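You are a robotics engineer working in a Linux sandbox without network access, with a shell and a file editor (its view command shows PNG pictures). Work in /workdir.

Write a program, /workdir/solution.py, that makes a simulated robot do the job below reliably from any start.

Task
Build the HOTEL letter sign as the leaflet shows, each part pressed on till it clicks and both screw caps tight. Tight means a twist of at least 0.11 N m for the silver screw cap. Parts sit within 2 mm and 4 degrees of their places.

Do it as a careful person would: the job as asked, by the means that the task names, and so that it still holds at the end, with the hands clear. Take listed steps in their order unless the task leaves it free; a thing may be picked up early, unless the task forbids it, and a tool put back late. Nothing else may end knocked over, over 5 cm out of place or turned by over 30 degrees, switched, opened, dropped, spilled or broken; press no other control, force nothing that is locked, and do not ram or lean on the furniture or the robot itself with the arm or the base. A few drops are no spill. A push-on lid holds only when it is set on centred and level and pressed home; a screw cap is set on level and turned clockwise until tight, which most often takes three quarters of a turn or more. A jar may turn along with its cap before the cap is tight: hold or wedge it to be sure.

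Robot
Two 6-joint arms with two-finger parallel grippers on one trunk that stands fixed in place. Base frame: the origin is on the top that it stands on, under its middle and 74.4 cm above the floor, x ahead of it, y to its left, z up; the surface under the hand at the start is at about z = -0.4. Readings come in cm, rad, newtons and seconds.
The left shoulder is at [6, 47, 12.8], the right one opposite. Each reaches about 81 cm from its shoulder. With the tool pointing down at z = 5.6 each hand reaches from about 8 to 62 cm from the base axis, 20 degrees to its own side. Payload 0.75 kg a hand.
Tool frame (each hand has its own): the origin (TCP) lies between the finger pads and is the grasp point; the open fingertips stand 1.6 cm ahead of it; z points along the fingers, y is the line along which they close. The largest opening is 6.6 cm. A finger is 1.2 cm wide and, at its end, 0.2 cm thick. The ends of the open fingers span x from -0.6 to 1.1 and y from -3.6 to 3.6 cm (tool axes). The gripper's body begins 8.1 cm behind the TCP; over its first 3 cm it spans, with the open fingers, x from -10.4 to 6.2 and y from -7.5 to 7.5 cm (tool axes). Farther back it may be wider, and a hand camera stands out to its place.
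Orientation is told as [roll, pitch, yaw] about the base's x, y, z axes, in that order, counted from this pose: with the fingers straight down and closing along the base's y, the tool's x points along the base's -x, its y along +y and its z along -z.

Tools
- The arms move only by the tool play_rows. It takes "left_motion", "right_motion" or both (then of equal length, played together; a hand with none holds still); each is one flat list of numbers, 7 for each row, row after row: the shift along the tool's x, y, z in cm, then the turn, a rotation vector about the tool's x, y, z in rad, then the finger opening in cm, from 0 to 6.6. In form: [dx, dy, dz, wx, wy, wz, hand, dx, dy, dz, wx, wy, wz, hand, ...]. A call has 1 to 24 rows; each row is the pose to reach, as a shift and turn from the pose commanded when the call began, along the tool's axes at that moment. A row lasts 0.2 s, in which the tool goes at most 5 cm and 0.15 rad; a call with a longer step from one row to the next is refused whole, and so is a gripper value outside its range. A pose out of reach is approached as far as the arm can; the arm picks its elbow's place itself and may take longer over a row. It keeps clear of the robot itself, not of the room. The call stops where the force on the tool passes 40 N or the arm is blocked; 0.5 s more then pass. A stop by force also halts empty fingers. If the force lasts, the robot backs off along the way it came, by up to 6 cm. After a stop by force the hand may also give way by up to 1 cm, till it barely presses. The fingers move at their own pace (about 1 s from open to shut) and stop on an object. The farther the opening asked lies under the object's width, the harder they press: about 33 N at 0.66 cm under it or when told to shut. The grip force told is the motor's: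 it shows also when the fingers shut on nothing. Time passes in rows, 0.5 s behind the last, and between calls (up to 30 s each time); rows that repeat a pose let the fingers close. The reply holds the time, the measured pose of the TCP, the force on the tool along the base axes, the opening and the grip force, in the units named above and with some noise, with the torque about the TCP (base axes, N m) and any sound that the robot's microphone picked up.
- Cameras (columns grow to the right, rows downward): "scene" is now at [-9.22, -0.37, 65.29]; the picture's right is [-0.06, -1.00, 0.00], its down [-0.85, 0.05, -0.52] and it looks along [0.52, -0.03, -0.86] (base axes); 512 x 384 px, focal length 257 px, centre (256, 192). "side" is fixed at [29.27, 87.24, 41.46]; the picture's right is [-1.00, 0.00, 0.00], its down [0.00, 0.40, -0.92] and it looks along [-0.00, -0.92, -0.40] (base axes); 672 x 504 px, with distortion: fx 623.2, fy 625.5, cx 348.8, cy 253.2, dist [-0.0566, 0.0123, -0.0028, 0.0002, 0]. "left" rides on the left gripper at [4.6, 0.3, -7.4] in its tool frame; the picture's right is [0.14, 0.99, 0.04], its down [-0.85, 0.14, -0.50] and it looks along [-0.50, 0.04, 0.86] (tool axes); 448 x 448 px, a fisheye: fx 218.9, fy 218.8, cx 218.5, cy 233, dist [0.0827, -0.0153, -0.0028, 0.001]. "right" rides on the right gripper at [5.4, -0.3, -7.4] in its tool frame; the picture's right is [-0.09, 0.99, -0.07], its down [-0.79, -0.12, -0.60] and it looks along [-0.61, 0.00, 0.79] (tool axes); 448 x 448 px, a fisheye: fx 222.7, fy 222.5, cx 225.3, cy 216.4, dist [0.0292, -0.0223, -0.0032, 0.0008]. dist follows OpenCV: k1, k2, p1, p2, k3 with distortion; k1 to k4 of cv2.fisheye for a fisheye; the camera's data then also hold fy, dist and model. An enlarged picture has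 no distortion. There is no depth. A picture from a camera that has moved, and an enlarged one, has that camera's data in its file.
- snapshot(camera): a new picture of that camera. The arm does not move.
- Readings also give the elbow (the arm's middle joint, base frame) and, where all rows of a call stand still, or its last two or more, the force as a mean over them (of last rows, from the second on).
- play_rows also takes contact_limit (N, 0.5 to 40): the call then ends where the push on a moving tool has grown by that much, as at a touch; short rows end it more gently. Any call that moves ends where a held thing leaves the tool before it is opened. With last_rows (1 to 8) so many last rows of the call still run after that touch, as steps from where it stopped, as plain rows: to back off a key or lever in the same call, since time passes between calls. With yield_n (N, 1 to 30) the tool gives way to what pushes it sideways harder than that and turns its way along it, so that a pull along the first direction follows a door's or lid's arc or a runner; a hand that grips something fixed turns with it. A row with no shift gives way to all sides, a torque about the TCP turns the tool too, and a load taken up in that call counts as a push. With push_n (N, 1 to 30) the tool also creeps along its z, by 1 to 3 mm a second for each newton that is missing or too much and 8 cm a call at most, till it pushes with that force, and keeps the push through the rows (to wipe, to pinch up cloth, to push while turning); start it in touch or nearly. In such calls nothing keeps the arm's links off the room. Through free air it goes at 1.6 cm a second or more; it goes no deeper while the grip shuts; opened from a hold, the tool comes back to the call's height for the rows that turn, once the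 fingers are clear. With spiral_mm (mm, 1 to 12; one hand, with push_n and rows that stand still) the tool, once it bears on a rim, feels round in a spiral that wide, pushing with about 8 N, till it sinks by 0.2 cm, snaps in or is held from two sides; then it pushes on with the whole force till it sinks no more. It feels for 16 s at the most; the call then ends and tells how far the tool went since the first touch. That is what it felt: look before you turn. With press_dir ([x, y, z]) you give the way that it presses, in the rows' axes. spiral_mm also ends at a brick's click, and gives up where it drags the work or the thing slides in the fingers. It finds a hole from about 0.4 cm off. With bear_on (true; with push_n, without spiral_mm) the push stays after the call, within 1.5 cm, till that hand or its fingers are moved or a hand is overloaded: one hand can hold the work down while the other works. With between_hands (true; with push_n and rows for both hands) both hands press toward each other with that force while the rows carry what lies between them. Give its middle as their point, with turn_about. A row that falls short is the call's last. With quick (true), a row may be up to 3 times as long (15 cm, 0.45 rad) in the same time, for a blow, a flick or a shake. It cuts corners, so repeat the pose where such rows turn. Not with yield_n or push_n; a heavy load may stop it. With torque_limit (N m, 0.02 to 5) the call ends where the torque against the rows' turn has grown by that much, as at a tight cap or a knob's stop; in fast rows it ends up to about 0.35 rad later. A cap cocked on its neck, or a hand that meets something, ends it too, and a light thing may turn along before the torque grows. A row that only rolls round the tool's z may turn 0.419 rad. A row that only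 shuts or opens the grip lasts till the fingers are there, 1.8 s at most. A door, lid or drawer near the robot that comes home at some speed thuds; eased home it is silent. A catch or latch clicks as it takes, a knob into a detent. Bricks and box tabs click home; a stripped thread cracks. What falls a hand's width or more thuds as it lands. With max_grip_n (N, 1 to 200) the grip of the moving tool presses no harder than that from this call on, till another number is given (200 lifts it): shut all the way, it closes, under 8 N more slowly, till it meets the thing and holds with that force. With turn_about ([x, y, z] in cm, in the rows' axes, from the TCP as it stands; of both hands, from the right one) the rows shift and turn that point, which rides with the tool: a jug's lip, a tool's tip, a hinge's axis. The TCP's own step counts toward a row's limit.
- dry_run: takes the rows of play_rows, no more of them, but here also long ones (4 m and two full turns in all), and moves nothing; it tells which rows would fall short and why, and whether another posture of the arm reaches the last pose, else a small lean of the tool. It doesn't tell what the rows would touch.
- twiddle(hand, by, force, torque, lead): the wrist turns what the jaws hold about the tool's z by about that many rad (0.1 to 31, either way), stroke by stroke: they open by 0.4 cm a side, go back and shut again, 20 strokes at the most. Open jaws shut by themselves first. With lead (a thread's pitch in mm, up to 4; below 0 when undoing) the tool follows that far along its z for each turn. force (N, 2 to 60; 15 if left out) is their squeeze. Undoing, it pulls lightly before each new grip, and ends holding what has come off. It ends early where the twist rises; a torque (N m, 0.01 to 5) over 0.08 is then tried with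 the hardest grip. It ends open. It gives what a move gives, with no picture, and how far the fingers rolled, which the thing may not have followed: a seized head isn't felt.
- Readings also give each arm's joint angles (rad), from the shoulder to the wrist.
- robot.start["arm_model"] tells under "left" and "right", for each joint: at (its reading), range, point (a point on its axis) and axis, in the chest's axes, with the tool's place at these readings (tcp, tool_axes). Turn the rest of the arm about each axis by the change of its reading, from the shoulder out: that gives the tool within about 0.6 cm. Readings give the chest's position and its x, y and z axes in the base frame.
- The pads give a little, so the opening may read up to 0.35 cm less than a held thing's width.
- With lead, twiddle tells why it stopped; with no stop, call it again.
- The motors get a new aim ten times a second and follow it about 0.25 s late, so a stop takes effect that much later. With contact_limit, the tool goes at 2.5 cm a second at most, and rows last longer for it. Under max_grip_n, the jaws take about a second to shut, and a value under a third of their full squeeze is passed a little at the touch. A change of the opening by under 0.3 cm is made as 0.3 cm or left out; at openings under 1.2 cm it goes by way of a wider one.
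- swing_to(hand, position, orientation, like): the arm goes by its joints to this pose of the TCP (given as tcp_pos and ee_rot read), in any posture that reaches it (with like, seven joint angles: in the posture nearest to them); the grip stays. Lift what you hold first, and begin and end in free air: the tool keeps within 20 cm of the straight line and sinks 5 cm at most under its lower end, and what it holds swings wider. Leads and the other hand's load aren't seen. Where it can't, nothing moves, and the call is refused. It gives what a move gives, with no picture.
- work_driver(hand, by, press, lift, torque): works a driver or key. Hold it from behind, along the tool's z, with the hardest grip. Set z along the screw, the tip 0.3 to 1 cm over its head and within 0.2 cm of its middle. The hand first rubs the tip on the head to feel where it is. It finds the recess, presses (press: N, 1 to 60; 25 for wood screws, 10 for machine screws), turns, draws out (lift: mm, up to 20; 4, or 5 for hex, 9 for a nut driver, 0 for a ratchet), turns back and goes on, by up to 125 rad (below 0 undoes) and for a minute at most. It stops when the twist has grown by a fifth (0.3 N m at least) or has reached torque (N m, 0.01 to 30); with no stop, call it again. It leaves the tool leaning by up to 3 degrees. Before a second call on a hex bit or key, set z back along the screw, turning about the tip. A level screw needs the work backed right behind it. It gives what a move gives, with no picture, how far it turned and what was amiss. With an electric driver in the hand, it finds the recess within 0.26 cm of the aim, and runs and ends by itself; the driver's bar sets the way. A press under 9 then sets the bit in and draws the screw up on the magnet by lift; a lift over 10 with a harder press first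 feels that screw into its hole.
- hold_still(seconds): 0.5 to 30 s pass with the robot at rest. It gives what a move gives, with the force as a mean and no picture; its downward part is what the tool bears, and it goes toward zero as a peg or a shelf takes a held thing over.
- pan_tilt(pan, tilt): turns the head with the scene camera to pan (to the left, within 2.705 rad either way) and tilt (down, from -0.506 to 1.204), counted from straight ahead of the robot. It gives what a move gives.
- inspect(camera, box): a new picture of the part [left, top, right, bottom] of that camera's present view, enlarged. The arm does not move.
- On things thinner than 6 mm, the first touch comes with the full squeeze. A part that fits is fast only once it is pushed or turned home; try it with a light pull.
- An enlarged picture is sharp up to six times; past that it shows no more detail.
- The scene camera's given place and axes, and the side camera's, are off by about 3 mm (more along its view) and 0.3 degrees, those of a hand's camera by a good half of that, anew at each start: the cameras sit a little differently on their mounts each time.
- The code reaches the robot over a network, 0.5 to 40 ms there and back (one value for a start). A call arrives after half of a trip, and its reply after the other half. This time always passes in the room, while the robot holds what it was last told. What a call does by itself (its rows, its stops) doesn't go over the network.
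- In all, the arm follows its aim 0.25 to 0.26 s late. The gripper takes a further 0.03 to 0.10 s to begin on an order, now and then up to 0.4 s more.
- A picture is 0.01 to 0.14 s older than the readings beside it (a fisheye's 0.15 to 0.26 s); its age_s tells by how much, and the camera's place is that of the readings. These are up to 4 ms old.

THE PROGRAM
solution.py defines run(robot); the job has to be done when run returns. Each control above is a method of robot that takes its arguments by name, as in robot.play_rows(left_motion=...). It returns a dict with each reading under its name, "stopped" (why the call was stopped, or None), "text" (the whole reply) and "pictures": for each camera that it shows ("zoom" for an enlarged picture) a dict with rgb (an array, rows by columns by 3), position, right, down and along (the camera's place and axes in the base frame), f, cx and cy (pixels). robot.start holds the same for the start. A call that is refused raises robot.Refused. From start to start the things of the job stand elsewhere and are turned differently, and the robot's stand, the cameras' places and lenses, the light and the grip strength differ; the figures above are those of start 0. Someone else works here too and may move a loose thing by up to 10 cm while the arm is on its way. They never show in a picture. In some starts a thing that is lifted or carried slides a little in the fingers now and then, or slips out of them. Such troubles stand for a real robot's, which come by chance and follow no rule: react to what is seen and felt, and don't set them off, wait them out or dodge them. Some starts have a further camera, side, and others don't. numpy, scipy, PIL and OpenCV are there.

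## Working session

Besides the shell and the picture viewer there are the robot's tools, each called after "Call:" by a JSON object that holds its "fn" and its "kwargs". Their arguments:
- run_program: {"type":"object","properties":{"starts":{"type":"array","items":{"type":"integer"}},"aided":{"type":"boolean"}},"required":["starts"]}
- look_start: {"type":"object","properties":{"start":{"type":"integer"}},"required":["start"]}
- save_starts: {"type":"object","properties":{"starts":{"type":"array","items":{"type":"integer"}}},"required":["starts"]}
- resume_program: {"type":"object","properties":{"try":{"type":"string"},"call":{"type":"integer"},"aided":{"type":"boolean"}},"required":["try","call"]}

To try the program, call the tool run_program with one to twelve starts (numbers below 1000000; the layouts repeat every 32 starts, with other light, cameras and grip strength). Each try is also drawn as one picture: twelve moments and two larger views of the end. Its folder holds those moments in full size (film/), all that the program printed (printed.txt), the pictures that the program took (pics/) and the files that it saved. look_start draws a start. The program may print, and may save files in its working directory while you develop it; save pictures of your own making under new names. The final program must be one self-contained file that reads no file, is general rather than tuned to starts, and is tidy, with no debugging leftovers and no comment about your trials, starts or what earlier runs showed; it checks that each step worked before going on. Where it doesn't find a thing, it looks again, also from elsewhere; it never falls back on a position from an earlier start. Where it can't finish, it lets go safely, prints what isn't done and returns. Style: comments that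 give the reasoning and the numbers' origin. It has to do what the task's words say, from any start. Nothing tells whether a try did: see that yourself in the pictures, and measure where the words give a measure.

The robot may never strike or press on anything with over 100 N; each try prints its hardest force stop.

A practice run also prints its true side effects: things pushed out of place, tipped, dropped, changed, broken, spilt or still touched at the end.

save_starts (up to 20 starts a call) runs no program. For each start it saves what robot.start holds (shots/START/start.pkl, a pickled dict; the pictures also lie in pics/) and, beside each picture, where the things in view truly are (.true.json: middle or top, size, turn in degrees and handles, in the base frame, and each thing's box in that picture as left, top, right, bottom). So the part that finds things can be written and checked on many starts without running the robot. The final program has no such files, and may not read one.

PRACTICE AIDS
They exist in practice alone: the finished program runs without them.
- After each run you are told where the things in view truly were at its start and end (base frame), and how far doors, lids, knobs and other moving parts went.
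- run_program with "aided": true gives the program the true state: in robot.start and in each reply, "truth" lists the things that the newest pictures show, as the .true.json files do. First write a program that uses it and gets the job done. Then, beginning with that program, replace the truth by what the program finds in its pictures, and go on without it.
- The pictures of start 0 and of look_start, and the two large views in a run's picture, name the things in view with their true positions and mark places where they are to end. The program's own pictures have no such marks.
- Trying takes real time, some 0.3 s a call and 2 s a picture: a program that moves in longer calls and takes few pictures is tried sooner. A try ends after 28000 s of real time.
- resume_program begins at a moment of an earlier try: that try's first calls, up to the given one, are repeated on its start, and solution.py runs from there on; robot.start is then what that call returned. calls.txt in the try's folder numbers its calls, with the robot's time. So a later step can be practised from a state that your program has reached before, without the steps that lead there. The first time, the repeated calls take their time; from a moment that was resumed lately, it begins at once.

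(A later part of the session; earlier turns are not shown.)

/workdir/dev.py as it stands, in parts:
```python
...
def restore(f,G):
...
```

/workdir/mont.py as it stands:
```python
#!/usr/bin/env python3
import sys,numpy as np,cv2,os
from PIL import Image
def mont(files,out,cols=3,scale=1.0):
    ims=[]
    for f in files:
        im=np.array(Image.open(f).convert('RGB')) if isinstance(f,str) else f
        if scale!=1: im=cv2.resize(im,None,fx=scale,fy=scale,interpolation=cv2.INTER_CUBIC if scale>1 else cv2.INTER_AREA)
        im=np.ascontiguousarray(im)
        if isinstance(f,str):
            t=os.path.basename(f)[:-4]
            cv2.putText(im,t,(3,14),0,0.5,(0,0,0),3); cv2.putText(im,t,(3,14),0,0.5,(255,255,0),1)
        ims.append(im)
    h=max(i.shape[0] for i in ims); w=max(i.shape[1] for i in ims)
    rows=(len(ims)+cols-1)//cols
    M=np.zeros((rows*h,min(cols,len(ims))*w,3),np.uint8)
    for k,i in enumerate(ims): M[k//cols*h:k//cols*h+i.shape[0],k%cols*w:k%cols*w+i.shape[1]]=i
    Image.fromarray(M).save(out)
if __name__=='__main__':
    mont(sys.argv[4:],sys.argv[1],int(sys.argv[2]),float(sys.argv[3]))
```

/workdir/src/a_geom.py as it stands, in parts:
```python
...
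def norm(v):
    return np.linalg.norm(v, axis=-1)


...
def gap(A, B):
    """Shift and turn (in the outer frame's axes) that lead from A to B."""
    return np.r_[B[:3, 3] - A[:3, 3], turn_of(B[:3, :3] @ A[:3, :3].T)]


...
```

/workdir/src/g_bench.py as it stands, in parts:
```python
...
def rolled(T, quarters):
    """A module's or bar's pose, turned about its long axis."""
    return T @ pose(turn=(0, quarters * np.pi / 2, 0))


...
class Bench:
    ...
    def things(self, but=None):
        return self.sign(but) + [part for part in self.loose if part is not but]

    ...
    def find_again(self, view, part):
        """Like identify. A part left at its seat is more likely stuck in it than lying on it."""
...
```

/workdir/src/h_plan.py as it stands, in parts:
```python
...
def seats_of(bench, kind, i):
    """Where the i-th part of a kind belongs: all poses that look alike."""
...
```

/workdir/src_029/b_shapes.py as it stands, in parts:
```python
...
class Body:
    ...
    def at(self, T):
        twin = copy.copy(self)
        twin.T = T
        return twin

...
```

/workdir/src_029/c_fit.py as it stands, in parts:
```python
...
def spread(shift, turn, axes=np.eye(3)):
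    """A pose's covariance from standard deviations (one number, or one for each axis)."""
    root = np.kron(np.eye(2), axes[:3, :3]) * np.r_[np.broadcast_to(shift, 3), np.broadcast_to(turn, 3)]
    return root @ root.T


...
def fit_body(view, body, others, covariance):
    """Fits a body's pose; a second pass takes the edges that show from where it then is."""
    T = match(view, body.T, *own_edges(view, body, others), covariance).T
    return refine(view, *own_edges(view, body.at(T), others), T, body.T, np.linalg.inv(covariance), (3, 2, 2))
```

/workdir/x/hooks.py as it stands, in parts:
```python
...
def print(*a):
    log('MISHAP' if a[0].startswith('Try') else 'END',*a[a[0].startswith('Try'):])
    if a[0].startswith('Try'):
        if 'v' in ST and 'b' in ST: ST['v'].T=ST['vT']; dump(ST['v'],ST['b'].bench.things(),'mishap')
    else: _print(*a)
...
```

```bash
cd /workdir && cat src/h_plan.py
```

```text
# --------------------------------------------------------------------------
# Planning grasps. A part that no single grasp brings to its seat, because it
# lies on its side or on the other arm's half, is set down and taken anew.
# --------------------------------------------------------------------------

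SLACK = 0.8                                        # how much wider than the part the fingers open
REGRASP_COST = 2.5                                 # on the scale of Grasps.costs
EARLY_RELEASE = 0.35                               # a brick let go this far from upright rights itself


def seats_of(bench, kind, i):
    """Where the i-th part of a kind belongs: all poses that look alike."""
    s, base = SIZE, bench.plate
    if kind == "face":
        base = next(part for part in bench.seated if (part.kind, part.letter) == ("block", LETTERS[i]))
    place = dict(module=(slot_x(i), s["row_y"], s["module_z"] / 2 - s["slot_z"]),
                 block=((i - 2) * s["pitch"], s["row_y"], s["block_z"] / 2),
                 face=(0, 0, (s["block_z"] + s["face_z"]) / 2),
                 bar=(0, s["groove_y"], s["bar_z"] / 2 - s["groove_z"]),
                 cap=((2 * i - 1) * s["stud_x"], s["stud_y"], s["cap_z"] / 2))[kind]
    ways = 8 if kind == "cap" else 1 if kind in ("block", "face") and LETTERS[i] in "TEL" else 2
    return [base.T @ flat(*np.multiply(place, bench.scale), np.pi * (2 * k / ways + (kind == "bar") / 2))
            for k in range(ways)]


def pinches(kind, letter):
    """Pairs of faces to grip: the middle's x and y, the direction between them, their distance."""
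    s, (X, Y, Z) = SIZE, np.eye(3)
    if kind == "cap":
        return [(0, 0, x * X + y * Y, 2 * s["cap_r"]) for x, y in circle(0, 0, 1, 18)[:9]]
    if kind == "module":
        return ([(0, 0, Y, 2 * s["module_y"]), (0, 0, Z, s["module_z"])]
                + [(0, y, X, 2 * s["module_x"]) for y in (-1.1, 0, 1.1)])
    if kind == "bar":
        return [(0, y, way, width) for y in (-6.2, -2.2, 2.2, 6.2)
                for way, width in ((X, 2 * s["bar_x"]), (Z, s["bar_z"]))]
    stem, beam, wide = s["stem"], s["beam"], 2 * s["letter_x"]
    x, y = (wide - stem) / 2, s["letter_y"] - beam / 2
    return dict(
        H=[(0, k, X, wide) for k in (-y, 0, y)] + [(j, k, X, stem) for j in (-x, x) for k in (-2.5, 2.5)]
        + [(0, 0, Y, beam)],
        O=[(0, k, X, wide) for k in (-1.6, 0, 1.6)] + [(j, 0, X, stem) for j in (-x, x)]
        + [(0, k, Y, beam) for k in (-y, y)],
        T=[(0, 0, X, stem), (0, -2.5, X, stem), (0, y, X, wide), (-2.2, y, Y, beam), (2.2, y, Y, beam)],
        E=[((s["e_beam"] - wide / 2) / 2, 0, X, s["e_beam"] + wide / 2), (0, y, X, wide), (0, -y, X, wide)]
        + [(0.7, k, Y, beam) for k in (-y, 0, y)],
        L=[(-x, -0.4, X, stem), (-x, 2.5, X, stem), (0, -y, X, wide), (0.7, -y, Y, beam)])[letter]


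@functools.lru_cache(None)
class Grasps:
    """All ways to hold a shape: each pinch, from all round its closing axis, at two depths."""

    # How far the fingertips reach past the part's middle. They have to stay
    # some 3 mm above what the part lies on or sinks into.
    DEPTHS = dict(module=(-0.1, -0.28), block=(0.1, -0.45), face=(0.15, 0.0), bar=(0.05, -0.15),
                  cap=(0.1, -0.2))

    def __init__(self, shape, kind, letter, scale):
        # A cap is to be turned, so it is held near the tool's axis.
        tip, rows = TIP - (0.1 * (kind == "cap"), 0, 0), []
        for x, y, way, width in pinches(kind, letter):
            middle, width = scale * np.array([x, y, 0]), scale * width
            ends, rest = hand_points(width + SLACK)
            first = -UP if way[2] == 0 else np.cross(way, (0, 1, 0))
            for angle, closing, (shallow, depth) in itertools.product(
                    np.radians(np.arange(0, 360, 10)), (way, -way), enumerate(self.DEPTHS[kind])):
                ahead = apply(pose(turn=angle * way), first)
                G = pose(middle + depth * ahead, np.c_[np.cross(closing, ahead), closing, ahead]) @ pose(-tip)
                room = shape.distance(apply(G, ends)).min()
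                if room > 0.1 and shape.distance(apply(G, rest)).min() > 1:
                    out_of_view = apply(inv(G), shape.corners)[:, 0].max() > 8.5
                    rows.append((G, width, norm(middle), 0.3 * (shallow + out_of_view) + ramp(room, 0.3, 0.1),
                                 apply(G, ends), apply(G, rest)))
        self.kind = kind
        self.poses, self.widths, self.offsets, self.flaws, self.ends, self.rest = map(np.array, zip(*rows))

    def costs(self, T, relief, arms, seating=False):
        """How awkward each arm and grasp is with the part at T; infinite if impossible."""
        tools = T @ self.poses
        lean = np.arccos(np.clip(-tools[:, 2, 2], -1, 1))
        costs, some = np.full((len(arms), len(tools)), np.inf), lean < 1.2
        for cost, arm in zip(costs, arms):
            cost[some] = arm.chain.strain(tools[some])
            for shunned in arm.shunned:
                cost += 1.5 * ramp(norm(((tools - shunned) * [6, 6, 6, 1]).reshape(-1, 16)), 8, 3)
        some = np.isfinite(costs).any(0)
        ends, rest = apply(T, self.ends[some]), apply(T, self.rest[some])
        blocked = (relief.headroom(ends, 0.125) < 0.2) | (relief.headroom(rest, 1.25) < 0.8)
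        costs[:, some] += (np.where(blocked, np.inf, 0) + 0.6 * (relief.headroom(ends, 0.375) < 0.2)
                           + ramp(relief.headroom(rest, 2.5), 2.5, 0.5))
        if seating:
            # A leaning hand is pushed aside as it bears down; a part held off its
            # middle tips, and a module held by its ends rolls.
            costs += 50 * lean ** 2 + 0.45 * self.offsets + (self.kind == "module") * (self.widths > 3)
            costs[:, (lean > 0.1) & (self.kind == "cap")] = np.inf
        return costs + self.flaws + 1.5 * lean ** 2 + 0.15 * self.offsets


def stable_turns(shape):
    """The ways a shape can stand, each with its height as a multiple of its footing."""
    for side in SIDES:
        corners = apply(side, shape.corners)
        foot = corners[corners[:, 2] < corners[:, 2].min() + 0.01]
        footing = min(foot[:, :2].max(0).min(), -foot[:, :2].min(0).max())
        if -foot[0, 2] < 9 * footing:
            yield side, -foot[0, 2] / footing


def free_places(part, relief, level):
    """Poses on flat, free ground, mostly between the arms, with a cost for tall ones."""
    rng, places = np.random.default_rng(0), []
    ways = list(stable_turns(part.shape))
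    for side, tallness in ways[:1] if tilt_of(part.T) < 0.7 else ways:
        half = abs(apply(side, part.shape.corners)).max(0)
        patch = np.mgrid[-1:1:12j, -1:1:12j, 0:1].reshape(3, -1).T * (half + 0.6)
        found = []
        for x, y, yaw in rng.uniform((8, -1, -np.pi), (50, 1, np.pi), (3000, 3)):
            T = flat(x, 10 * y + 25 * y ** 5, 0, yaw)
            heights = relief.under(apply(T, patch))
            if np.ptp(heights) < 0.05 and heights[0] < level + 1.5:
                found.append((raised(T, heights[0] + half[2]) @ side, 8 * ramp(tallness, 1.5, 3)))
                if len(found) == (200 if tilt_of(part.T) < 0.7 else 70):
                    break
        places += found
    return places


Move = collections.namedtuple("Move", "part arm grasp width target last cost")


def opening_for(move, relief):
    """An opening that leaves the fingers as much room on their outside as on their inside."""
    slack = SLACK
    while slack < 1.8:
        ends = apply(move.grasp, hand_points(move.width + 2 * slack - 0.4)[0])
        if (move.part.shape.distance(ends).min() < 0.1
                or relief.headroom(apply(move.part.T, ends), 0.125) < 0.15):
            break
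        slack += 0.2
    return min(move.width + slack, WIDEST)


def pressing_pose(arm, part, seat, scale):
    """The upright hand with its fingertips on top of a seated part: strain, pose, opening."""
    # The two tips press on either side of the part's middle, clear of a block's pegs.
    # Even on a module they are apart: pressed 2 mm off its middle, it tips and doesn't click.
    x = SIZE["letter_x"] - SIZE["stem"] / 2
    spots = dict(H=((-x, 0), (x, 0)), O=((-x, 0), (x, 0)), E=((-x, 0), (1.05, 0)), L=((-1.4, 1.9), (0.85, -2.85)))
    a, b = scale * np.array(spots.get(part.letter, ((-0.27, 0), (0.27, 0))))
    top = seat @ flat(*(a + b) / 2, part.shape.half[2], np.arctan2(*(b - a)[::-1]))
    poses = np.array([top @ pose(turn=spun("z", yaw) @ DOWN) @ pose(-TIP) for yaw in (-np.pi / 2, np.pi / 2)])
    strain = arm.chain.strain(poses)
    return strain.min(), poses[strain.argmin()], norm(b - a)


def seating_costs(bench, arms, part, seats, relief):
    """For each seat pose, arm and grasp. The arm has to be able to press there, too."""
    grasps = Grasps(part.shape, part.kind, part.letter, bench.scale)
    strain = [[2 * pressing_pose(arm, part, seats[0], bench.scale)[0]] for arm in arms]
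    return np.array([grasps.costs(T, relief, arms, True) for T in seats]) + strain


def direct_cost(bench, arms, part, seats):
    grasps, relief = Grasps(part.shape, part.kind, part.letter, bench.scale), bench.relief(part)
    return (grasps.costs(part.T, relief, arms) + seating_costs(bench, arms, part, seats, relief)).min()


def plan(bench, arms, part, seats, take=None):
    """The first move, if any, on a part's cheapest way to its seat or, with no seat, aside."""
    grasps, relief = Grasps(part.shape, part.kind, part.letter, bench.scale), bench.relief(part)
    take = grasps.costs(part.T, relief, arms) if take is None else take
    if seats:
        targets, onward = list(seats), seating_costs(bench, arms, part, seats, relief)
    else:
        targets = [T for T, tall in free_places(part, relief, bench.level) if not tall
                   and bench.plate.distance(T[:3, 3]) > 4 and norm((T - part.T)[:3, 3]) > 8]
        # Chance has a say, so that a part doesn't go to and fro between two bad places.
        onward = np.reshape([grasps.costs(T, relief, arms) + np.random.rand() for T in targets],
                            (-1, *take.shape))
    if not targets:
        return []
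    if seats and (take + onward).min() > REGRASP_COST:
        puts, retakes = [], []
        for T, extra in free_places(part, relief, bench.level):
            retake = grasps.costs(T, relief, arms)
            rolls = part.kind == "module" and abs(T[2, 2]) > 0.9 > abs(part.T[2, 2]) + 0.2
            for angle in (0, -EARLY_RELEASE, EARLY_RELEASE) if rolls else (0,):
                early = T @ pose(turn=(0, angle, 0))
                targets.append(raised(early, 0.25 * bool(angle) - relief.headroom(apply(early, part.shape.corners))))
                puts.append(grasps.costs(targets[-1], relief, arms) + 0.4 if angle else retake)
                retakes.append(retake + extra + REGRASP_COST)
        finish = onward
        for _ in range(3 if puts else 0):
            rest = (np.array(retakes) + onward.min(0)).min((1, 2), keepdims=True)
            onward = np.vstack([finish, puts + rest])
    total = take + onward
    k, a, g = np.unravel_index(total.argmin(), total.shape)
    if np.isfinite(total[k, a, g]):
        return [Move(part, arms[a], grasps.poses[g], grasps.widths[g], targets[k], k < len(seats), total.min())]
    return []


def plan_hand_over(bench, arms, part, seats):
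    """The two moves that roll a bar by a quarter turn: one hand passes it to the other,
    each leaning 45 degrees to its own side. One hand alone can't lean far enough."""
    grasps, relief = Grasps(part.shape, part.kind, part.letter, bench.scale), bench.relief(part)
    take, by_end, options = grasps.costs(part.T, relief, arms), grasps.offsets > 4, []
    for x, yaw, quarters in itertools.product((34, 42), (-np.pi / 2, np.pi / 2), range(4)):
        T = rolled(flat(x, 0, 0, yaw), quarters + 0.5)
        T = raised(T, 3 - relief.headroom(part.at(T).points(), 2.5))
        there = grasps.costs(T, relief, arms)
        there[np.outer((1, -1), (T @ grasps.poses)[:, 1, 2]) > -0.6] = np.inf
        for a, arm in enumerate(arms):
            # One hand holds an end, if possible the first. The second doesn't come from underneath.
            first = take[a] + there[a] + 3 * ~by_end
            g = first.argmin()
            second = np.where((by_end != by_end[g]) & (grasps.poses[:, 2, 2] < 0.5), there, np.inf)
            second[a] = np.inf
            options.append((Move(part, arm, grasps.poses[g], grasps.widths[g], T, False,
                                 first[g] + second.min()), second))
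    first, second = min(options, key=lambda option: option[0].cost)
    if not np.isfinite(first.cost):
        return []
    then = plan(bench, arms, part, seats, second) or plan(bench, arms, part, [], second)
    return then and [first, *then]


def next_moves(bench, arms, part, seats):
    """The moves up to the next letting go; none if there is no way."""
    if part.kind == "bar" and seats:
        # Its top and its bottom look alike: until a press has told, either may be the top.
        ways = [rolled(part.T, quarters) for quarters in ((0,) if part.tops[0] else (0, 2))]
        for part.T in sorted(ways, key=tilt_of):
            moves = (plan if tilt_of(part.T) < np.pi / 4 else plan_hand_over)(bench, arms, part, seats)
            if moves:
                break
    else:
        moves = plan(bench, arms, part, seats)
    # A part that is hemmed in is moved aside, or else one of its neighbours.
    gaps = {other: part.distance(other.points()).min() for other in bench.loose}
    for other in sorted(gaps, key=gaps.get):
        if not moves and gaps[other] < 4:
            moves = plan(bench, arms, other, [])
    return moves
```

```bash
cd /workdir && cat t29.py && cat x/hooks.py && cat src/c_fit.py
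```

```text
from dev import *
import dev,types
exec(load(*'abcdefgh'))
np.set_printoptions(precision=2,suppress=True,linewidth=200)
def mkarms(start=0):
    s=pickle.load(open('shots/%d/start.pkl'%start,'rb'))
    return [types.SimpleNamespace(name=n,shunned=[],chain=Chain(s['arm_model'][n],np.array(s['chest position']))) for n in('left','right')]
arms=mkarms()
if __name__=='__main__':
  b,v=dev.restore('runs/025_start55/131s.pkl',globals())
  for p in b.loose:
    print(p.kind,p.T)
    G=Grasps(p.shape,p.kind,p.letter,b.scale); rel=b.relief(p); tools=p.T@G.poses
    st=arms[0].chain.strain(tools); lean=np.degrees(np.arccos(-tools[:,2,2])); ok=np.isfinite(st)&(lean<69)
    e=rel.headroom(apply(p.T,G.ends),.125); r=rel.headroom(apply(p.T,G.rest),1.25)
    print(len(st),ok.sum(),(ok&(e>.2)).sum(),(ok&(r>.8)).sum(),((e>.2)&(r>.8)).sum())
    m=(e>.2)&(r>.8); print(np.c_[lean,arms[0].chain.angles(tools)][m][::8][:12]); print(arms[0].chain.limits.T)


import time, pickle, traceback
np.set_printoptions(precision=2,suppress=True,linewidth=200)
LOG=open('log.txt','w'); ST=dict(t=0,n=0,w=time.time(),fits=[],tw=[])
def log(*a): _print('%4d'%ST['t'],*a,file=LOG,flush=True)
_print=print
def print(*a):
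    log('MISHAP' if a[0].startswith('Try') else 'END',*a[a[0].startswith('Try'):])
    if a[0].startswith('Try'):
        if 'v' in ST and 'b' in ST: ST['v'].T=ST['vT']; dump(ST['v'],ST['b'].bench.things(),'mishap')
    else: _print(*a)
def dump(view,bodies,name):
    k=2 if view.rgb.shape[0]<500 else 1
    im=cv2.resize(view.rgb*(.7+.3*view.usable[...,None]),None,fx=k,fy=k,interpolation=cv2.INTER_CUBIC).clip(0,255).astype('u1')
    for u in (view.project(visible_edges(view,bodies,spacing=5)[0])+.5)*k-.5:
        if 0<=u[0]<im.shape[1]-1 and 0<=u[1]<im.shape[0]-1: im[int(u[1]):int(u[1])+2,int(u[0]):int(u[0])+2]=(255,0,0)
    cv2.imwrite('%03d%s.jpg'%(ST['n'],name),im[...,::-1],[1,85])
def keep(s,view,name):
    v=dict(vars(view)); v['rgb']=np.uint8(v['rgb']); [v.pop(k,0) for k in('field','fit')]
    pickle.dump((v,s.plate.T,s.scale,s.grey,np.packbits(np.uint8(s.cluttered)),[[(p.kind,p.letter,p.T) for p in L] for L in(s.loose,s.seated)]),open(name+'.pkl','wb'))
def hook(cls,name,before=None,after=None):
    f=getattr(cls,name)
    def g(self,*a,**k):
        c=before(self,*a,**k) if before else None
        try: r=f(self,*a,**k)
        except Mishap:
            if name in('stands_out','check_hold','take','hand_over'): after(self,None,c,*a,**k)
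            raise
        if after: after(self,r,c,*a,**k)
        return r
    setattr(cls,name,g)
_fb=fit_body
def fit_body(*a):
    f=_fb(*a); ST['fits'].append(f); return f
FIT=lambda:'/'.join('%.2f'%f.score for f in ST['fits'][-2:])
def _note(s,r,c,reply):
    ST['t']=reply['t']
    if reply.get('heard') or reply['stopped']: log('   HEARD' ,reply.get('heard'),reply['stopped'],s.force)
    ST['tw'].append(s.torque[2])
hook(Arm,'note',after=_note)
hook(Fitter,'__init__',lambda s,*a:ST.update(b=s))
def _look(s,v,c,*a): ST['n']+=1; ST['v']=v; ST['vT']=v.T; ST['fits']=[]; ST['l']='#%d look %.2f/%d %s'%(ST['n'],v.fit.score,v.fit.count,v.surprise[:3])
hook(Arm,'look',after=_look)
def _again(s,r,c,view,part):
    if view.fisheye is not None:
        log('  ',ST['l'],'part %.2f'%r[1],gap(part.T,r[0].T),r[0].tops if part.kind=='module' else ''); dump(view,s.things(part)+[r[0],s.mat],'sight')
        keep(s,view,'%03d'%ST['n'])
hook(Bench,'find_again',after=_again)
def _hold(s,r,c):
    log('  ',ST['l'],'hold',FIT(),gap(c,s.arm.hold),'w %.2f'%s.arm.width); v=ST['v']; v.T=s.arm.calibration.poses(s.arm.q)[1]; dump(v,s.bench.things(),'hold')
hook(Fitter,'check_hold',lambda s:s.arm.hold,_hold)
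LEAN=lambda T:int(round(180-np.degrees(tilt_of(T))))
hook(Fitter,'take',lambda s,m:log('MOVE',m.part.kind,m.part.letter,m.arm.name,m.part.T[:3,3],'->',m.target[:3,3],'seat' if m.last else 'stage','lean',LEAN(m.part.T@m.grasp),LEAN(m.target@m.grasp),'w %.2f cost %.1f wall %d'%(m.width,m.cost,time.time()-ST['w'])),
     lambda s,r,c,m:log('  ',ST['l'],'took',r,FIT(),'w %.2f'%m.arm.width,'miss',gap(m.part.T@m.grasp,m.arm.T)[:3]))
hook(Fitter,'insert',lambda s,seat:ST.update(seat=seat))
def OFF():
    b=ST.get('b'); return gap(np.eye(4),inv(ST['seat'])@b.arm.T@b.arm.hold) if 'seat' in ST and b.arm and b.arm.held and norm((b.arm.held.T-ST['seat'])[:3,3])<4 else ''
hook(Arm,'lower',lambda s,d,f:OFF(),lambda s,r,c,d,f:log('   lower',c,OFF(),s.force))
hook(Arm,'push',None,lambda s,r,c,f,a:log('   push %d'%norm(np.array(f))[-1],OFF(),apply(s.T,TIP),s.force))
hook(Arm,'release',lambda s,r=0:r==1.5 and log('   TWIST',np.array(ST['tw'][-12:]),'w %.2f'%s.width))
hook(Fitter,'seen_in_seat',None,lambda s,r,c,p:(log('  ',ST['l'],'STANDS',FIT(),gap(np.eye(4),inv(p.T)@ST['fits'][-1].T)),dump(ST['v'],s.bench.things(),'seated')))
hook(Fitter,'calibrate',None,lambda s,r,c,a:log('calibrated',s.arm.name,ST['l']))
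def _search(s,r,c,view,keys=KINDS):
    if keys==KINDS: ST['n']+=1; log('#%d SURVEY missing'%ST['n'],s.missing(),'scale %.3f'%s.scale,s.plate.T[:3,3]); dump(view,s.things(),'survey'); keep(s,view,'%03ds'%ST['n'])
hook(Bench,'search',None,_search)
hook(Fitter,'hand_over',None,lambda s,r,c,p,m:(log('  ',ST['l'],'HANDED',FIT(),'w %.2f'%m.arm.width,m.arm.held and gap(inv(m.grasp),m.arm.hold)),dump(ST['v'],s.bench.things(),'hand')))
def peek(b,point,half=12,cam='scene'):
    v=View(b.robot.start['pictures'][cam]); v.T=b.camera if cam=='scene' else v.T
    u=v.project(np.array(point)); r=half*v.f[0]/norm(point-v.T[:3,3])
    im=b.robot.inspect(camera=cam,box=[float(x) for x in (u[0]-r,u[1]-.75*r,u[0]+r,u[1]+.75*r)])['pictures']['zoom']['rgb']
    ST['n']+=1; cv2.imwrite('%03dpeek.jpg'%ST['n'],np.uint8(im)[...,::-1]); log('   #%d peek'%ST['n'])
SET=open('settle.txt','w')
hook(Arm,'settle',lambda s,T,*a,**k:ST.update(goal=s.calibration.angles(T),att=0,desc=int('give_up' in k)),lambda s,r,c,*a,**k:(ST.pop('goal'),r>.35 and log('   settle off %.2f'%r)))
def _play(s,r,c,*a,**k):
    if 'goal' in ST: _print(ST['t'],int(s.name=='left'),ST['desc'],ST['att'],*ST['goal'],*(s.aim-s.aim_for(ST['goal'])),*(s.q-ST['goal']),file=SET,flush=True); ST['att']+=1
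hook(Arm,'play',None,_play)
_run=run
def run(robot):
    try: _run(robot)
    except Exception: log(traceback.format_exc()); _print('CRASH')


# --------------------------------------------------------------------------
# Fitting shapes to the edges in pictures
# --------------------------------------------------------------------------

def hidden(eye, points, bodies):
    """Which points have one of the bodies between them and the eye."""
    out = np.zeros(len(points), bool)
    # The rays end 0.5 mm early, so that a face doesn't hide its own edge.
    ways = unit(points - eye)
    rays = points - eye - 0.05 * ways
    for body in bodies:
        near = np.flatnonzero(norm(np.cross(ways, body.T[:3, 3] - eye)) < body.shape.radius)
        if len(near):
            out[near] |= body.entry(eye, rays[near]) < 1
    return out


def visible_edges(view, bodies, others=(), spacing=3.0):
    """Points and tangents of the bodies' edges that the view can show."""
    eye, points, tangents = view.T[:3, 3], [], []
    for body in bodies:
        shape, R = body.shape, body.T[:3, :3]
        p, t, normals = body.points(), shape.tangents @ R.T, shape.normals @ R.T
        sight = unit(eye - p)
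        front = np.einsum("nfi,ni->nf", normals, sight) > 0
        outline, crease = front[:, 0] != front[:, 1], front.all(1)
        keep = np.select([shape.kinds == OUTER, shape.kinds == SMOOTH],
                         [outline | crease, outline], crease)
        pixels = view.project(p)
        along = view.project(p + t) - pixels
        # Thin the points to the spacing (golden-ratio steps spread them evenly).
        keep &= np.arange(len(p)) * 0.618034 % 1 < norm(along) / spacing
        keep &= view.shows(pixels)
        # The two edges of a face that looks 1 to 3 px wide blur into one
        # between them, so neither is used.
        across = (view.project(p[:, None] + 0.1 * shape.spans @ R.T) - pixels[:, None]) * 10
        width = abs(np.einsum("nfi,ni->nf", across, unit(along)[:, ::-1] * [1, -1]))
        keep &= ~(front & (width > 1) & (width < 3)).any(1) | (shape.kinds >= SMOOTH)
        keep[keep] = ~hidden(eye, p[keep], list(bodies) + list(others))
        if shape.bevel:
            corner = normals.sum(1) * (shape.kinds == OUTER)[:, None]
            side = unit(np.cross(t, sight))
            side *= np.sign((side * corner).sum(1))[:, None]
            p = p + shape.bevel * (np.where(outline[:, None], side, unit(corner)) - corner)
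        points.append(p[keep])
        tangents.append(unit(t[keep]))
    return np.vstack(points), np.vstack(tangents)


def in_picture(view, points, tangents):
    pixels = view.project(points)
    return pixels, unit(view.project(points + 0.01 * tangents) - pixels)


def edge_rates(view, T, points, tangents):
    """As in_picture, and how fast each edge moves sideways as T shifts and turns."""
    pixels, along = in_picture(view, points, tangents)
    shifts = (view.project(points[:, None] + 0.01 * np.eye(3)) - pixels[:, None]) * 100
    rate = np.einsum("nki,ni->nk", shifts, along[:, ::-1] * [1, -1])
    return pixels, along, np.c_[rate, np.cross(points - T[:3, 3], rate)]


def nearest_edges(view, pixels, along, reach):
    """For each point, the offset (px) to the likeliest edge across it, and its strength."""
    across = along[:, ::-1] * [1, -1]
    offsets = np.arange(-reach - 2, reach + 2.1, 0.5)
    spots = (pixels[:, None, None] + offsets[:, None, None] * across[:, None, None]
             + np.array([-1.5, 0, 1.5])[:, None] * along[:, None, None])
    profile = view.sample(spots).mean(2)
    slope = norm(profile[:, 4:] + profile[:, 3:-1] - profile[:, 1:-3] - profile[:, :-4]) / 3
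    before, here, after = slope[:, :-2], slope[:, 1:-1], slope[:, 2:]
    place = offsets[3:-3] + 0.25 * (before - after) / np.minimum(before + after - 2 * here, -1e-6)
    # Edges count by their contrast, so that shade doesn't weaken them.
    contrast = here / (profile.mean((1, 2))[:, None] + 30)
    strength = contrast ** 2 / (contrast ** 2 + 0.06 ** 2) * (here >= before) * (here > after)
    best = (strength * contrast ** 0.3 * np.exp(-(place / reach) ** 2)).argmax(1)
    rows = np.arange(len(best))
    return np.clip(place[rows, best], -reach - 1, reach + 1), strength[rows, best]


class Fit:
    """A pose, its inverse covariance, and how well edges (by their directions) agree with it:
    the number of points that do, their share, and their share in the worst direction."""

    def __init__(self, T, information, along, agreement):
        self.T, self.information, self.count = T, information, agreement.sum()
        self.score = self.count / max(len(agreement), 1)
        weights = (along @ np.transpose(circle(0, 0, 1))) ** 4
        self.worst = ((agreement @ weights + 0.2) / (weights.sum(0) + 0.2)).min()


def refine(view, points, tangents, T, prior, stiffness, reaches=(5, 4, 3, 2, 2, 2)):
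    """Moves the pose T until its edges, given in its own frame, lie on those in the picture.
    The stiffness is the inverse covariance of gap(prior, T)."""
    if not len(points):
        return Fit(prior, np.zeros((6, 6)), np.zeros((0, 2)), np.zeros(0))
    for reach in reaches:
        pixels, along, rate = edge_rates(view, T, apply(T, points), tangents @ T[:3, :3].T)
        offset, strength = nearest_edges(view, pixels, along, reach)
        strength = strength * view.shows(pixels)
        # A point is taken as good to 1 px: neighbours share most of their error.
        weighted = rate.T * strength / (1 + (offset / (0.55 * reach)) ** 2) ** 2
        T = moved(T, np.linalg.solve(weighted @ rate + stiffness, weighted @ offset + stiffness @ gap(T, prior)))
    return Fit(T, weighted @ rate, along, np.minimum(1, 1.5 * strength) * np.exp(-(offset / 1.3) ** 4))


def doubled(along):
    x, y = along[..., 0], along[..., 1]
    return np.stack([x * x - y * y, 2 * x * y], -1)


def spread(shift, turn, axes=np.eye(3)):
    """A pose's covariance from standard deviations (one number, or one for each axis)."""
    root = np.kron(np.eye(2), axes[:3, :3]) * np.r_[np.broadcast_to(shift, 3), np.broadcast_to(turn, 3)]
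    return root @ root.T


def match(view, T, points, tangents, covariance, tries=4):
    """Like refine, but first combs through all poses that the covariance allows."""
    prior, starts = T, [T]
    some = np.linspace(0, len(points) - 1, min(len(points), 120)).astype(int)
    arms, t = points[some] @ T[:3, :3].T, tangents[some] @ T[:3, :3].T
    if len(some) >= 6:
        # Find the six independent ways to be off, and how many pixels each makes.
        root = np.linalg.cholesky(covariance)
        rate = edge_rates(view, T, arms + T[:3, 3], t)[2] @ root
        _, pixels, ways = np.linalg.svd(rate / np.sqrt(len(some)), full_matrices=False)
        # Cover 2.5 standard deviations either way at about 2 px.
        count = int(min(np.prod(np.maximum(1, 2.5 * pixels)), 12000))
        if count > 3:
            draws = np.random.default_rng(0).uniform(-2.5, 2.5, (2 * count, 6)) * (pixels > 0.4)
            steps = draws @ ways @ root.T
            scores = np.concatenate([agreements(view, T[:3, 3], arms, t, chunk)
                                     for chunk in np.array_split(steps, count // 500 + 1)])
            for _ in range(tries):
                best = scores.argmax()
                if scores[best] > 0:
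                    starts.append(moved(T, steps[best]))
                scores[norm((draws - draws[best]) * pixels) < 2.5] = -1
    stiffness = np.linalg.inv(covariance)
    fits = [refine(view, points, tangents, start, prior, stiffness) for start in starts]
    return max(fits, key=lambda f: f.count - gap(prior, f.T) @ stiffness @ gap(prior, f.T) / 2)


def agreements(view, origin, arms, tangents, steps):
    """How well edges lie along the picture's after each of many small steps."""
    turns = steps[:, None, 3:]
    swing = np.cross(turns, arms)
    points = origin + steps[:, None, :3] + arms + swing + np.cross(turns, swing) / 2
    pixels, along = in_picture(view, points, tangents + np.cross(turns, tangents))
    return (view.sample(pixels, view.field) * doubled(along)).sum(2).mean(1)


def own_edges(view, body, others):
    """A body's visible edges in its own frame."""
    points, tangents = visible_edges(view, [body], others)
    return apply(inv(body.T), points), tangents @ body.T[:3, :3]


def fit_body(view, body, others, covariance):
    """Fits a body's pose; a second pass takes the edges that show from where it then is."""
    T = match(view, body.T, *own_edges(view, body, others), covariance).T
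    return refine(view, *own_edges(view, body.at(T), others), T, body.T, np.linalg.inv(covariance), (3, 2, 2))
```

```bash
cd /workdir && cat src/b_shapes.py; ls runs/032_start89/*.pkl | tail -25
```

```text
# --------------------------------------------------------------------------
# Shapes. The sizes are those of a kit of medium size, measured by fitting
# these outlines to close-up pictures. A kit is larger or smaller as a whole,
# by a factor that the program finds for itself.
# --------------------------------------------------------------------------

SIZE = dict(
    plate_x=23.5, plate_y=6.5, plate_z=1.1,        # half length, half width, thickness
    pitch=7.8, row_y=1.4, groove_y=-4.8,           # letter spacing; letter and bar lines
    play=0.03, slot_z=0.46, groove_z=0.46,         # the recesses' clearance and depths
    stud_x=21.75, stud_y=-4.6, stud_r=0.27, stud_z=0.86,
    letter_x=2.8, letter_y=4.0,                    # half width, half height
    stem=1.9, beam=1.7, e_beam=2.2,                # stroke widths; end of the E's middle beam
    o_outer=1.6, o_inner=0.35,                     # the O's corner radii
    block_z=2.2, face_z=1.0,
    peg_y=3.05, peg_r=0.3, peg_z=0.5,
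    module_x=0.6, module_y=2.0, module_z=1.35,
    led_y=1.15, led_r=0.33, led_z=0.09, chip=0.23,
    bar_x=0.6, bar_y=9.0, bar_z=1.7, module_bevel=0.1, bar_bevel=0.18,
    cap_r=1.065, cap_z=1.5,                        # of its flat top, which is what shows
    mat_x=38.89, mat_front=-8.83, mat_back=27.02, mat_z=0.85,
    leaflet_x=21.6, leaflet_y=27.4, leaflet_lean=0.52,
)
LETTERS = "HOTEL"
OUTER, INNER, SMOOTH, PRINTED = range(4)           # kinds of edges


def hull(bottom, top):
    """The six planes of the solid between two rectangles (x0, x1, y0, y1, z)."""
    a, b = np.array(bottom, float), np.array(top, float)
    lean = (b[:4] - a[:4]) / (b[4] - a[4])
    normals = unit([(-1, 0, lean[0]), (1, 0, -lean[1]), (0, -1, lean[2]), (0, 1, -lean[3]),
                    (0, 0, -1), (0, 0, 1)])
    through = [a[[0, 2, 4]], a[[1, 3, 4]]] * 2 + [a[[0, 2, 4]], b[[0, 2, 4]]]
    return np.c_[normals, -(normals * through).sum(1)]


def rectangle(x, y, hx, hy):
    return [(x - hx, y - hy), (x + hx, y - hy), (x + hx, y + hy), (x - hx, y + hy)]


def circle(x, y, r, n=16):
    return [(x + r * np.cos(a), y + r * np.sin(a)) for a in np.arange(n) * 2 * np.pi / n]


def rounded(hx, hy, r, n):
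    return [(x + r * np.cos(a), y + r * np.sin(a))
            for k, (x, y) in enumerate(rectangle(0, 0, hx - r, hy - r))
            for a in (k + 2 + np.linspace(0, 1, n)) * np.pi / 2]


class Shape:
    """Points along a thing's edges (for pictures) and the solids that fill it."""

    def __init__(self, step, bevel=0.0):
        self.step, self.bevel = step, bevel
        self.rows, self.hulls, self.corners = [], [], []

    def edge(self, a, b, normals, spans, kind):
        """An edge between two faces, given by their normals and their extent from it."""
        a, b = np.array(a, float), np.array(b, float)
        n = max(1, round(norm(b - a) / self.step))
        for u in (np.arange(n) + 0.5) / n:
            self.rows.append(np.r_[a + u * (b - a), (b - a) / n, np.ravel(normals),
                                   np.ravel(spans), kind])

    def wall(self, outline, z0, z1, foot=OUTER):
        """An upright wall; the material lies to the left of the outline."""
        p = np.c_[outline, np.zeros(len(outline))]
        along = np.roll(p, -1, 0) - p
        out = unit(np.cross(along, UP))
        height = UP * (z1 - z0)
        for i, a in enumerate(p + UP * z0):
            b = a + along[i]
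            self.edge(a + height, b + height, (UP, out[i]), (-out[i], -height), OUTER)
            if foot == OUTER:
                self.edge(a, b, (-UP, out[i]), (-out[i], height), OUTER)
            elif foot == INNER:
                self.edge(a, b, (UP, out[i]), (out[i], height), INNER)
            normals = (out[i - 1], out[i])
            if np.cross(*normals)[2] > 0:
                if np.dot(*normals) > 0.5:
                    self.edge(a, a + height, normals, unit((-along[i - 1], along[i])), SMOOTH)
                else:
                    self.edge(a, a + height, normals, (-along[i - 1], along[i]), OUTER)

    def mark(self, outline, z):
        p = np.c_[outline, np.full(len(outline), z)]
        for a, b in zip(p, np.roll(p, -1, 0)):
            out = unit(np.cross(b - a, UP))
            self.edge(a, b, (UP, UP), (-out, out), PRINTED)

    def box(self, x0, x1, y0, y1, z0, z1):
        self.hulls.append(hull((x0, x1, y0, y1, z0), (x0, x1, y0, y1, z1)))
        self.corners += itertools.product((x0, x1), (y0, y1), (z0, z1))
        return self

    def done(self, scale=1.0):
        rows = np.reshape(self.rows, (-1, 19))
        self.points, self.tangents = rows[:, :3] * scale, rows[:, 3:6] * scale
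        self.normals = rows[:, 6:12].reshape(-1, 2, 3)
        self.spans = rows[:, 12:18].reshape(-1, 2, 3) * scale
        self.kinds = rows[:, 18]
        self.hulls = np.reshape(self.hulls, (-1, 6, 4)) * [1, 1, 1, scale]
        self.corners = np.array(self.corners) * scale
        self.radius = norm(self.corners).max()
        self.half = abs(self.points).max(0, initial=0)
        # Points well inside: from any side, a picture shows the thing's colour there.
        tries = np.random.default_rng(0).uniform(-1, 1, (600, 3)) * self.half
        self.core = tries[self.distance(tries) < -0.3][:30]
        return self

    def distance(self, points):
        """A lower bound of the points' distance from the solid, negative inside."""
        return (self._along_normals(points) + self.hulls[..., 3]).max(-1).min(-1)

    def _along_normals(self, vectors):
        return np.tensordot(vectors, self.hulls[..., :3], (-1, -1))

    def entry(self, starts, rays):
        """After which share of its length each ray enters the solid; 1 if it doesn't."""
        rate = self._along_normals(rays) + 1e-12
        crossing = -(self._along_normals(starts) + self.hulls[..., 3]) / rate
        enter = np.where(rate < 0, crossing, 0).max(-1)
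        leave = np.where(rate > 0, crossing, 1).min(-1)
        return np.where(enter < leave, enter, 1).min(-1)


def letter_strokes(letter):
    """A letter's outlines, the rectangles that cover it, and its pegs' places."""
    x, y, stem, beam = (SIZE[k] for k in ("letter_x", "letter_y", "stem", "beam"))
    a, b, c, t, e = x - stem, y - beam, beam / 2, stem / 2, SIZE["e_beam"]
    px, py = x - t, SIZE["peg_y"]
    left, right, top, bottom = (-x, -a, -y, y), (a, x, -y, y), (-x, x, b, y), (-x, x, -y, -b)
    if letter == "H":
        return ([[(-x, -y), (-a, -y), (-a, -c), (a, -c), (a, -y), (x, -y), (x, y), (a, y),
                  (a, c), (-a, c), (-a, y), (-x, y)]],
                [left, right, (-x, x, -c, c)], [(-px, py), (px, -py)])
    if letter == "O":
        cut = SIZE["o_outer"] / 2
        return ([rounded(x, y, SIZE["o_outer"], 7), rounded(a, b, SIZE["o_inner"], 3)[::-1]],
                [(-x, -a, cut - y, y - cut), (a, x, cut - y, y - cut),
                 (cut - x, x - cut, b, y), (cut - x, x - cut, -y, -b)], [(0, y - c), (0, c - y)])
    if letter == "T":
        return ([[(-t, -y), (t, -y), (t, b), (x, b), (x, y), (-x, y), (-x, b), (-t, b)]],
                [(-t, t, -y, y), top], [(0, py), (0, -py)])
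    if letter == "E":
        return ([[(-x, -y), (x, -y), (x, -b), (-a, -b), (-a, -c), (e, -c), (e, c), (-a, c),
                  (-a, b), (x, b), (x, y), (-x, y)]],
                [left, top, bottom, (-x, e, -c, c)], [(-px, py), (-px, -py)])
    return ([[(-x, -y), (x, -y), (x, -b), (-a, -b), (-a, y), (-x, y)]],
            [left, bottom], [(-px, py), (px, c - y)])


def letter_shape(letter, kind):
    shape, z = Shape(0.2), SIZE[kind + "_z"] / 2
    outlines, strokes, pegs = letter_strokes(letter)
    for outline in outlines:
        shape.wall(outline, -z, z)
    for stroke in strokes:
        shape.box(*stroke, -z, z)
    r = SIZE["peg_r"]
    for x, y in pegs if kind == "block" else ():
        shape.box(x - r, x + r, y - r, y + r, z, z + SIZE["peg_z"])
    return shape


def brick_shape(kind):
    x, y, z = SIZE[kind + "_x"], SIZE[kind + "_y"], SIZE[kind + "_z"] / 2
    shape = Shape(0.12 if kind == "module" else 0.2, SIZE[kind + "_bevel"])
    shape.wall(rectangle(0, 0, x, y), -z, z)
    shape.box(-x, x, -y, y, -z, z)
    if kind == "module":
        shape.mark(rectangle(0, 0, SIZE["chip"], SIZE["chip"]), z)
        for side in (-1, 1):
            shape.mark(circle(0, side * SIZE["led_y"], SIZE["led_r"]), z + SIZE["led_z"] / 2)
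    return shape


def cap_shape():
    shape, r, z = Shape(0.12), SIZE["cap_r"], SIZE["cap_z"] / 2
    shape.wall(circle(0, 0, r, 48), -z, z)
    for a in np.radians((15, 35, 55, 75)):
        shape.box(-r * np.cos(a), r * np.cos(a), -r * np.sin(a), r * np.sin(a), -z, z)
    return shape


def slot_x(i):
    """A module sits under its letter's left stem, or under the T's only one."""
    stem = 0 if LETTERS[i] == "T" else SIZE["stem"] / 2 - SIZE["letter_x"]
    return (i - 2) * SIZE["pitch"] + stem


def plate_shape():
    """The plate: origin in the middle of its top, x as one reads, y up the letters."""
    s, shape = SIZE, Shape(0.2)
    x, y, z = s["plate_x"], s["plate_y"], s["plate_z"]
    shape.wall(rectangle(0, 0, x, y), -z, 0)
    slots = [rectangle(slot_x(i), s["row_y"], s["module_x"] + s["play"], s["module_y"] + s["play"])
             for i in range(5)]
    groove = [rectangle(0, s["groove_y"], s["bar_y"] + s["play"], s["bar_x"] + s["play"])]
    y0 = -y
    for recesses, depth in ((groove, s["groove_z"]), (slots, s["slot_z"])):
        x0, low, high = -x, recesses[0][0][1], recesses[0][2][1]
        shape.box(-x, x, y0, low, -z, 0)
        for recess in recesses:
            shape.wall(recess[::-1], -depth, 0, foot=INNER)
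            shape.box(x0, recess[0][0], low, high, -z, 0)
            x0 = recess[1][0]
        shape.box(x0, x, low, high, -z, 0)
        y0 = high
    shape.box(-x, x, y0, y, -z, 0)
    for side in (-1, 1):
        x, y, r = side * s["stud_x"], s["stud_y"], s["stud_r"]
        shape.wall(circle(x, y, r, 12), 0, s["stud_z"])
        shape.box(x - r * 0.7, x + r * 0.7, y - r * 0.7, y + r * 0.7, 0, s["stud_z"])
    return shape


def mat_shape():
    """The wooden mat with the plate's four corner stops, in the plate's frame."""
    s, shape = SIZE, Shape(0.3)
    x, front, back, top = s["mat_x"], s["mat_front"], s["mat_back"], -s["plate_z"]
    shape.wall([(-x, front), (x, front), (x, back), (-x, back)], top - s["mat_z"], top)
    shape.box(-x, x, front, back, top - s["mat_z"], top)
    for x, y in rectangle(0, 0, s["plate_x"] - 0.6, s["plate_y"] - 0.6):
        shape.box(x - 1.7, x + 1.7, y - 1.7, y + 1.7, top, -0.3)
    return shape


def kit_shapes(scale):
    shapes = {("plate", ""): plate_shape(), ("mat", ""): mat_shape(), ("cap", ""): cap_shape(),
              ("module", ""): brick_shape("module"), ("bar", ""): brick_shape("bar")}
    for kind, letter in itertools.product(("block", "face"), LETTERS):
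        shapes[kind, letter] = letter_shape(letter, kind)
    return {key: shape.done(scale) for key, shape in shapes.items()}


class Body:
    """A shape at a pose."""

    def __init__(self, shape, T, kind="", letter=""):
        self.shape, self.T, self.kind, self.letter = shape, T, kind, letter
        # For the four long faces of a module or bar, from its z on: known
        # to be the top (1), known not to be (-1), or not known (0).
        self.tops = np.zeros(4)
        self.seat = None                           # the number of the seat that it was put into
        self.fast, self.doubts = False, 0          # clicked or tight there; vain attempts at that
        self.was_fast = False                      # until something nearby was heard to come loose

    def at(self, T):
        twin = copy.copy(self)
        twin.T = T
        return twin

    def points(self):
        return apply(self.T, self.shape.points)

    def distance(self, points):
        return self.shape.distance(apply(inv(self.T), points))

    def entry(self, starts, rays):
        return self.shape.entry(apply(inv(self.T), starts), rays @ self.T[:3, :3])


class Relief:
    """The height of the bench and of what stands on it, on a grid."""

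    CELL, CORNER, CELLS = 0.125, np.array([-10, -70]), np.array([680, 1120])

    def __init__(self, heights, bodies):
        self.heights = np.array(np.broadcast_to(heights, self.CELLS), np.float32)
        self.widened = {0: self.heights}
        for body in bodies:
            xs, ys = self._cells(apply(body.T, body.shape.corners))
            for x in range(xs.min(), xs.max() + 1, 20):
                patch = np.s_[x:min(x + 20, xs.max() + 1), ys.min():ys.max() + 1]
                tops = 40 - 50 * body.entry(self.points(40, patch), -50 * UP)
                self.heights[patch] = np.maximum(self.heights[patch], tops)

    @classmethod
    def points(cls, z, patch=np.s_[:680, :1120]):
        x, y = np.mgrid[patch] * cls.CELL + cls.CORNER[:, None, None]
        return np.dstack([x, y, np.full_like(x, z)])

    def _cells(self, points):
        return tuple(np.clip(((points[..., k] - self.CORNER[k]) / self.CELL + 0.5).astype(int),
                             0, self.CELLS[k] - 1) for k in (0, 1))

    def under(self, points, margin=0):
        """The greatest height within the margin of each point."""
        if margin not in self.widened:
            n = round(margin / self.CELL)
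            disc = np.uint8(np.hypot(*np.mgrid[-n:n + 1, -n:n + 1]) < n + 0.3)
            self.widened[margin] = cv2.dilate(self.heights, disc)
        return self.widened[margin][self._cells(points)]

    def headroom(self, points, margin=0):
        """How far a set of points (or each of many sets) stays above it all."""
        return (points[..., 2] - self.under(points, margin)).min(-1)
runs/032_start89/089.pkl
runs/032_start89/094.pkl
runs/032_start89/097.pkl
runs/032_start89/102.pkl
runs/032_start89/103.pkl
runs/032_start89/104.pkl
runs/032_start89/112s.pkl
runs/032_start89/114.pkl
runs/032_start89/116s.pkl
runs/032_start89/117.pkl
runs/032_start89/123.pkl
runs/032_start89/129s.pkl
runs/032_start89/130.pkl
runs/032_start89/139s.pkl
runs/032_start89/140s.pkl
runs/032_start89/141.pkl
runs/032_start89/142.pkl
runs/032_start89/143.pkl
runs/032_start89/146s.pkl
runs/032_start89/147.pkl
runs/032_start89/154.pkl
runs/032_start89/155s.pkl
runs/032_start89/156.pkl
runs/032_start89/157.pkl
runs/032_start89/158.pkl
```

```bash
cd /workdir && cat > t43.py <<'E'
from t29 import *
import sys,glob
def groove_poses(b): return [rolled(T,k) for T in seats_of(b,'bar',0) for k in (0,2)]
for run,ns in (('032_start89','114 116s 117 123 140s 141 142 143 146s 147 154 155s 156 157 158'),('032_start83','112s 113 114 120'),('032_start88','118s 119 125')):
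  for n in ns.split():
    b,v=dev.restore('runs/%s/%s.pkl'%(run,n),globals())
    p=[p for p in b.loose if p.kind=='bar'][0]
    G=min(groove_poses(b),key=lambda T:norm(gap(T,p.T)))
    o=b.things(p)
    f=fit_body(v,p.at(G),o,spread(0.05,0.003))
    q,s=b.find_again(v,p)
    print(run,n,'belief',gap(G,p.T),'groove %.2f w %.2f n %d'%(f.score,f.worst,f.count),gap(G,f.T)[:3],'free %.2f'%s)
E
python3 t43.py; python3 mont.py v/a.png 3 0.55 runs/032_start89/{114,117,141,147,154,156}sight.jpg
```

```text
032_start89 114 belief [-0.  0.  0.  0.  0.  0.] groove 0.93 w 0.93 n 135 [-0.03 -0.04 -0.02] free 0.90
032_start89 116s belief [-0.24  1.25  0.46 -0.    0.   -0.12] groove 0.35 w 0.32 n 68 [-0.01  0.03 -0.01] free 0.93
032_start89 117 belief [-0.24  1.25  0.46 -0.    0.   -0.12] groove 0.52 w 0.24 n 73 [-0.09 -0.   -0.01] free 0.93
032_start89 123 belief [0. 0. 0. 0. 0. 0.] groove 0.91 w 0.91 n 136 [-0.02 -0.04 -0.03] free 0.93
032_start89 140s belief [ 0.05  0.01 -0.19  0.06  0.09  0.03] groove 0.91 w 0.65 n 180 [ 0.04  0.05 -0.01] free 0.97
032_start89 141 belief [ 0.05  0.01 -0.19  0.06  0.09  0.03] groove 0.96 w 0.94 n 78 [-0.  0. -0.] free 0.95
032_start89 142 belief [ 0.08 -0.29  0.47 -0.    0.    0.01] groove 0.93 w 0.92 n 135 [-0.01 -0.03  0.02] free 0.90
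032_start89 143 belief [ 0.04 -0.82  0.61  0.04  0.02 -0.  ] groove 0.87 w 0.86 n 128 [-0.06 -0.02 -0.01] free 0.91
032_start89 146s belief [-0.14 -0.04  0.47  0.   -0.    0.  ] groove 0.93 w 0.85 n 183 [ 0.03  0.05 -0.01] free 0.98
032_start89 147 belief [-0.14 -0.04  0.47  0.   -0.    0.  ] groove 0.81 w 0.81 n 119 [-0.06 -0.03  0.02] free 0.91
032_start89 154 belief [0. 0. 0. 0. 0. 0.] groove 0.79 w 0.78 n 197 [-0.05 -0.01 -0.06] free 0.96
032_start89 155s belief [-0.54  0.03  0.98 -0.11 -0.49 -0.02] groove 0.92 w 0.85 n 182 [ 0.01  0.   -0.02] free 0.91
032_start89 156 belief [-0.54  0.03  0.98 -0.11 -0.49 -0.02] groove 0.98 w 0.87 n 149 [-0.01 -0.05 -0.07] free 0.74
032_start89 157 belief [-0.28 -0.13  0.22  0.04 -1.57  0.  ] groove 0.76 w 0.65 n 122 [-0.05 -0.04 -0.01] free 0.93
032_start89 158 belief [ 0.19 -0.08  0.26  0.04 -0.58 -0.01] groove 0.98 w 0.97 n 142 [-0.   -0.05 -0.07] free 0.75
032_start83 112s belief [-0.01  0.01 -0.08  0.03  0.1   0.02] groove 0.94 w 0.75 n 186 [ 0.03  0.03 -0.02] free 0.91
032_start83 113 belief [-0.01  0.01 -0.08  0.03  0.1   0.02] groove 0.93 w 0.90 n 117 [ 0.    0.05 -0.03] free 0.85
032_start83 114 belief [ 0.03  0.52  0.46  0.    0.   -0.01] groove 0.97 w 0.95 n 141 [-0.   -0.04 -0.02] free 0.96
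032_start83 120 belief [0. 0. 0. 0. 0. 0.] groove 0.96 w 0.95 n 153 [-0.06 -0.03 -0.01] free 0.95
032_start88 118s belief [ 0.02 -0.01 -0.11  0.01  0.08  0.01] groove 0.97 w 0.90 n 192 [ 0.02 -0.   -0.02] free 0.96
032_start88 119 belief [ 0.02 -0.01 -0.11  0.01  0.08  0.01] groove 0.87 w 0.86 n 191 [-0.01 -0.03  0.01] free 0.89
032_start88 125 belief [0. 0. 0. 0. 0. 0.] groove 0.92 w 0.92 n 148 [-0.02 -0.02  0.01] free 0.95
```

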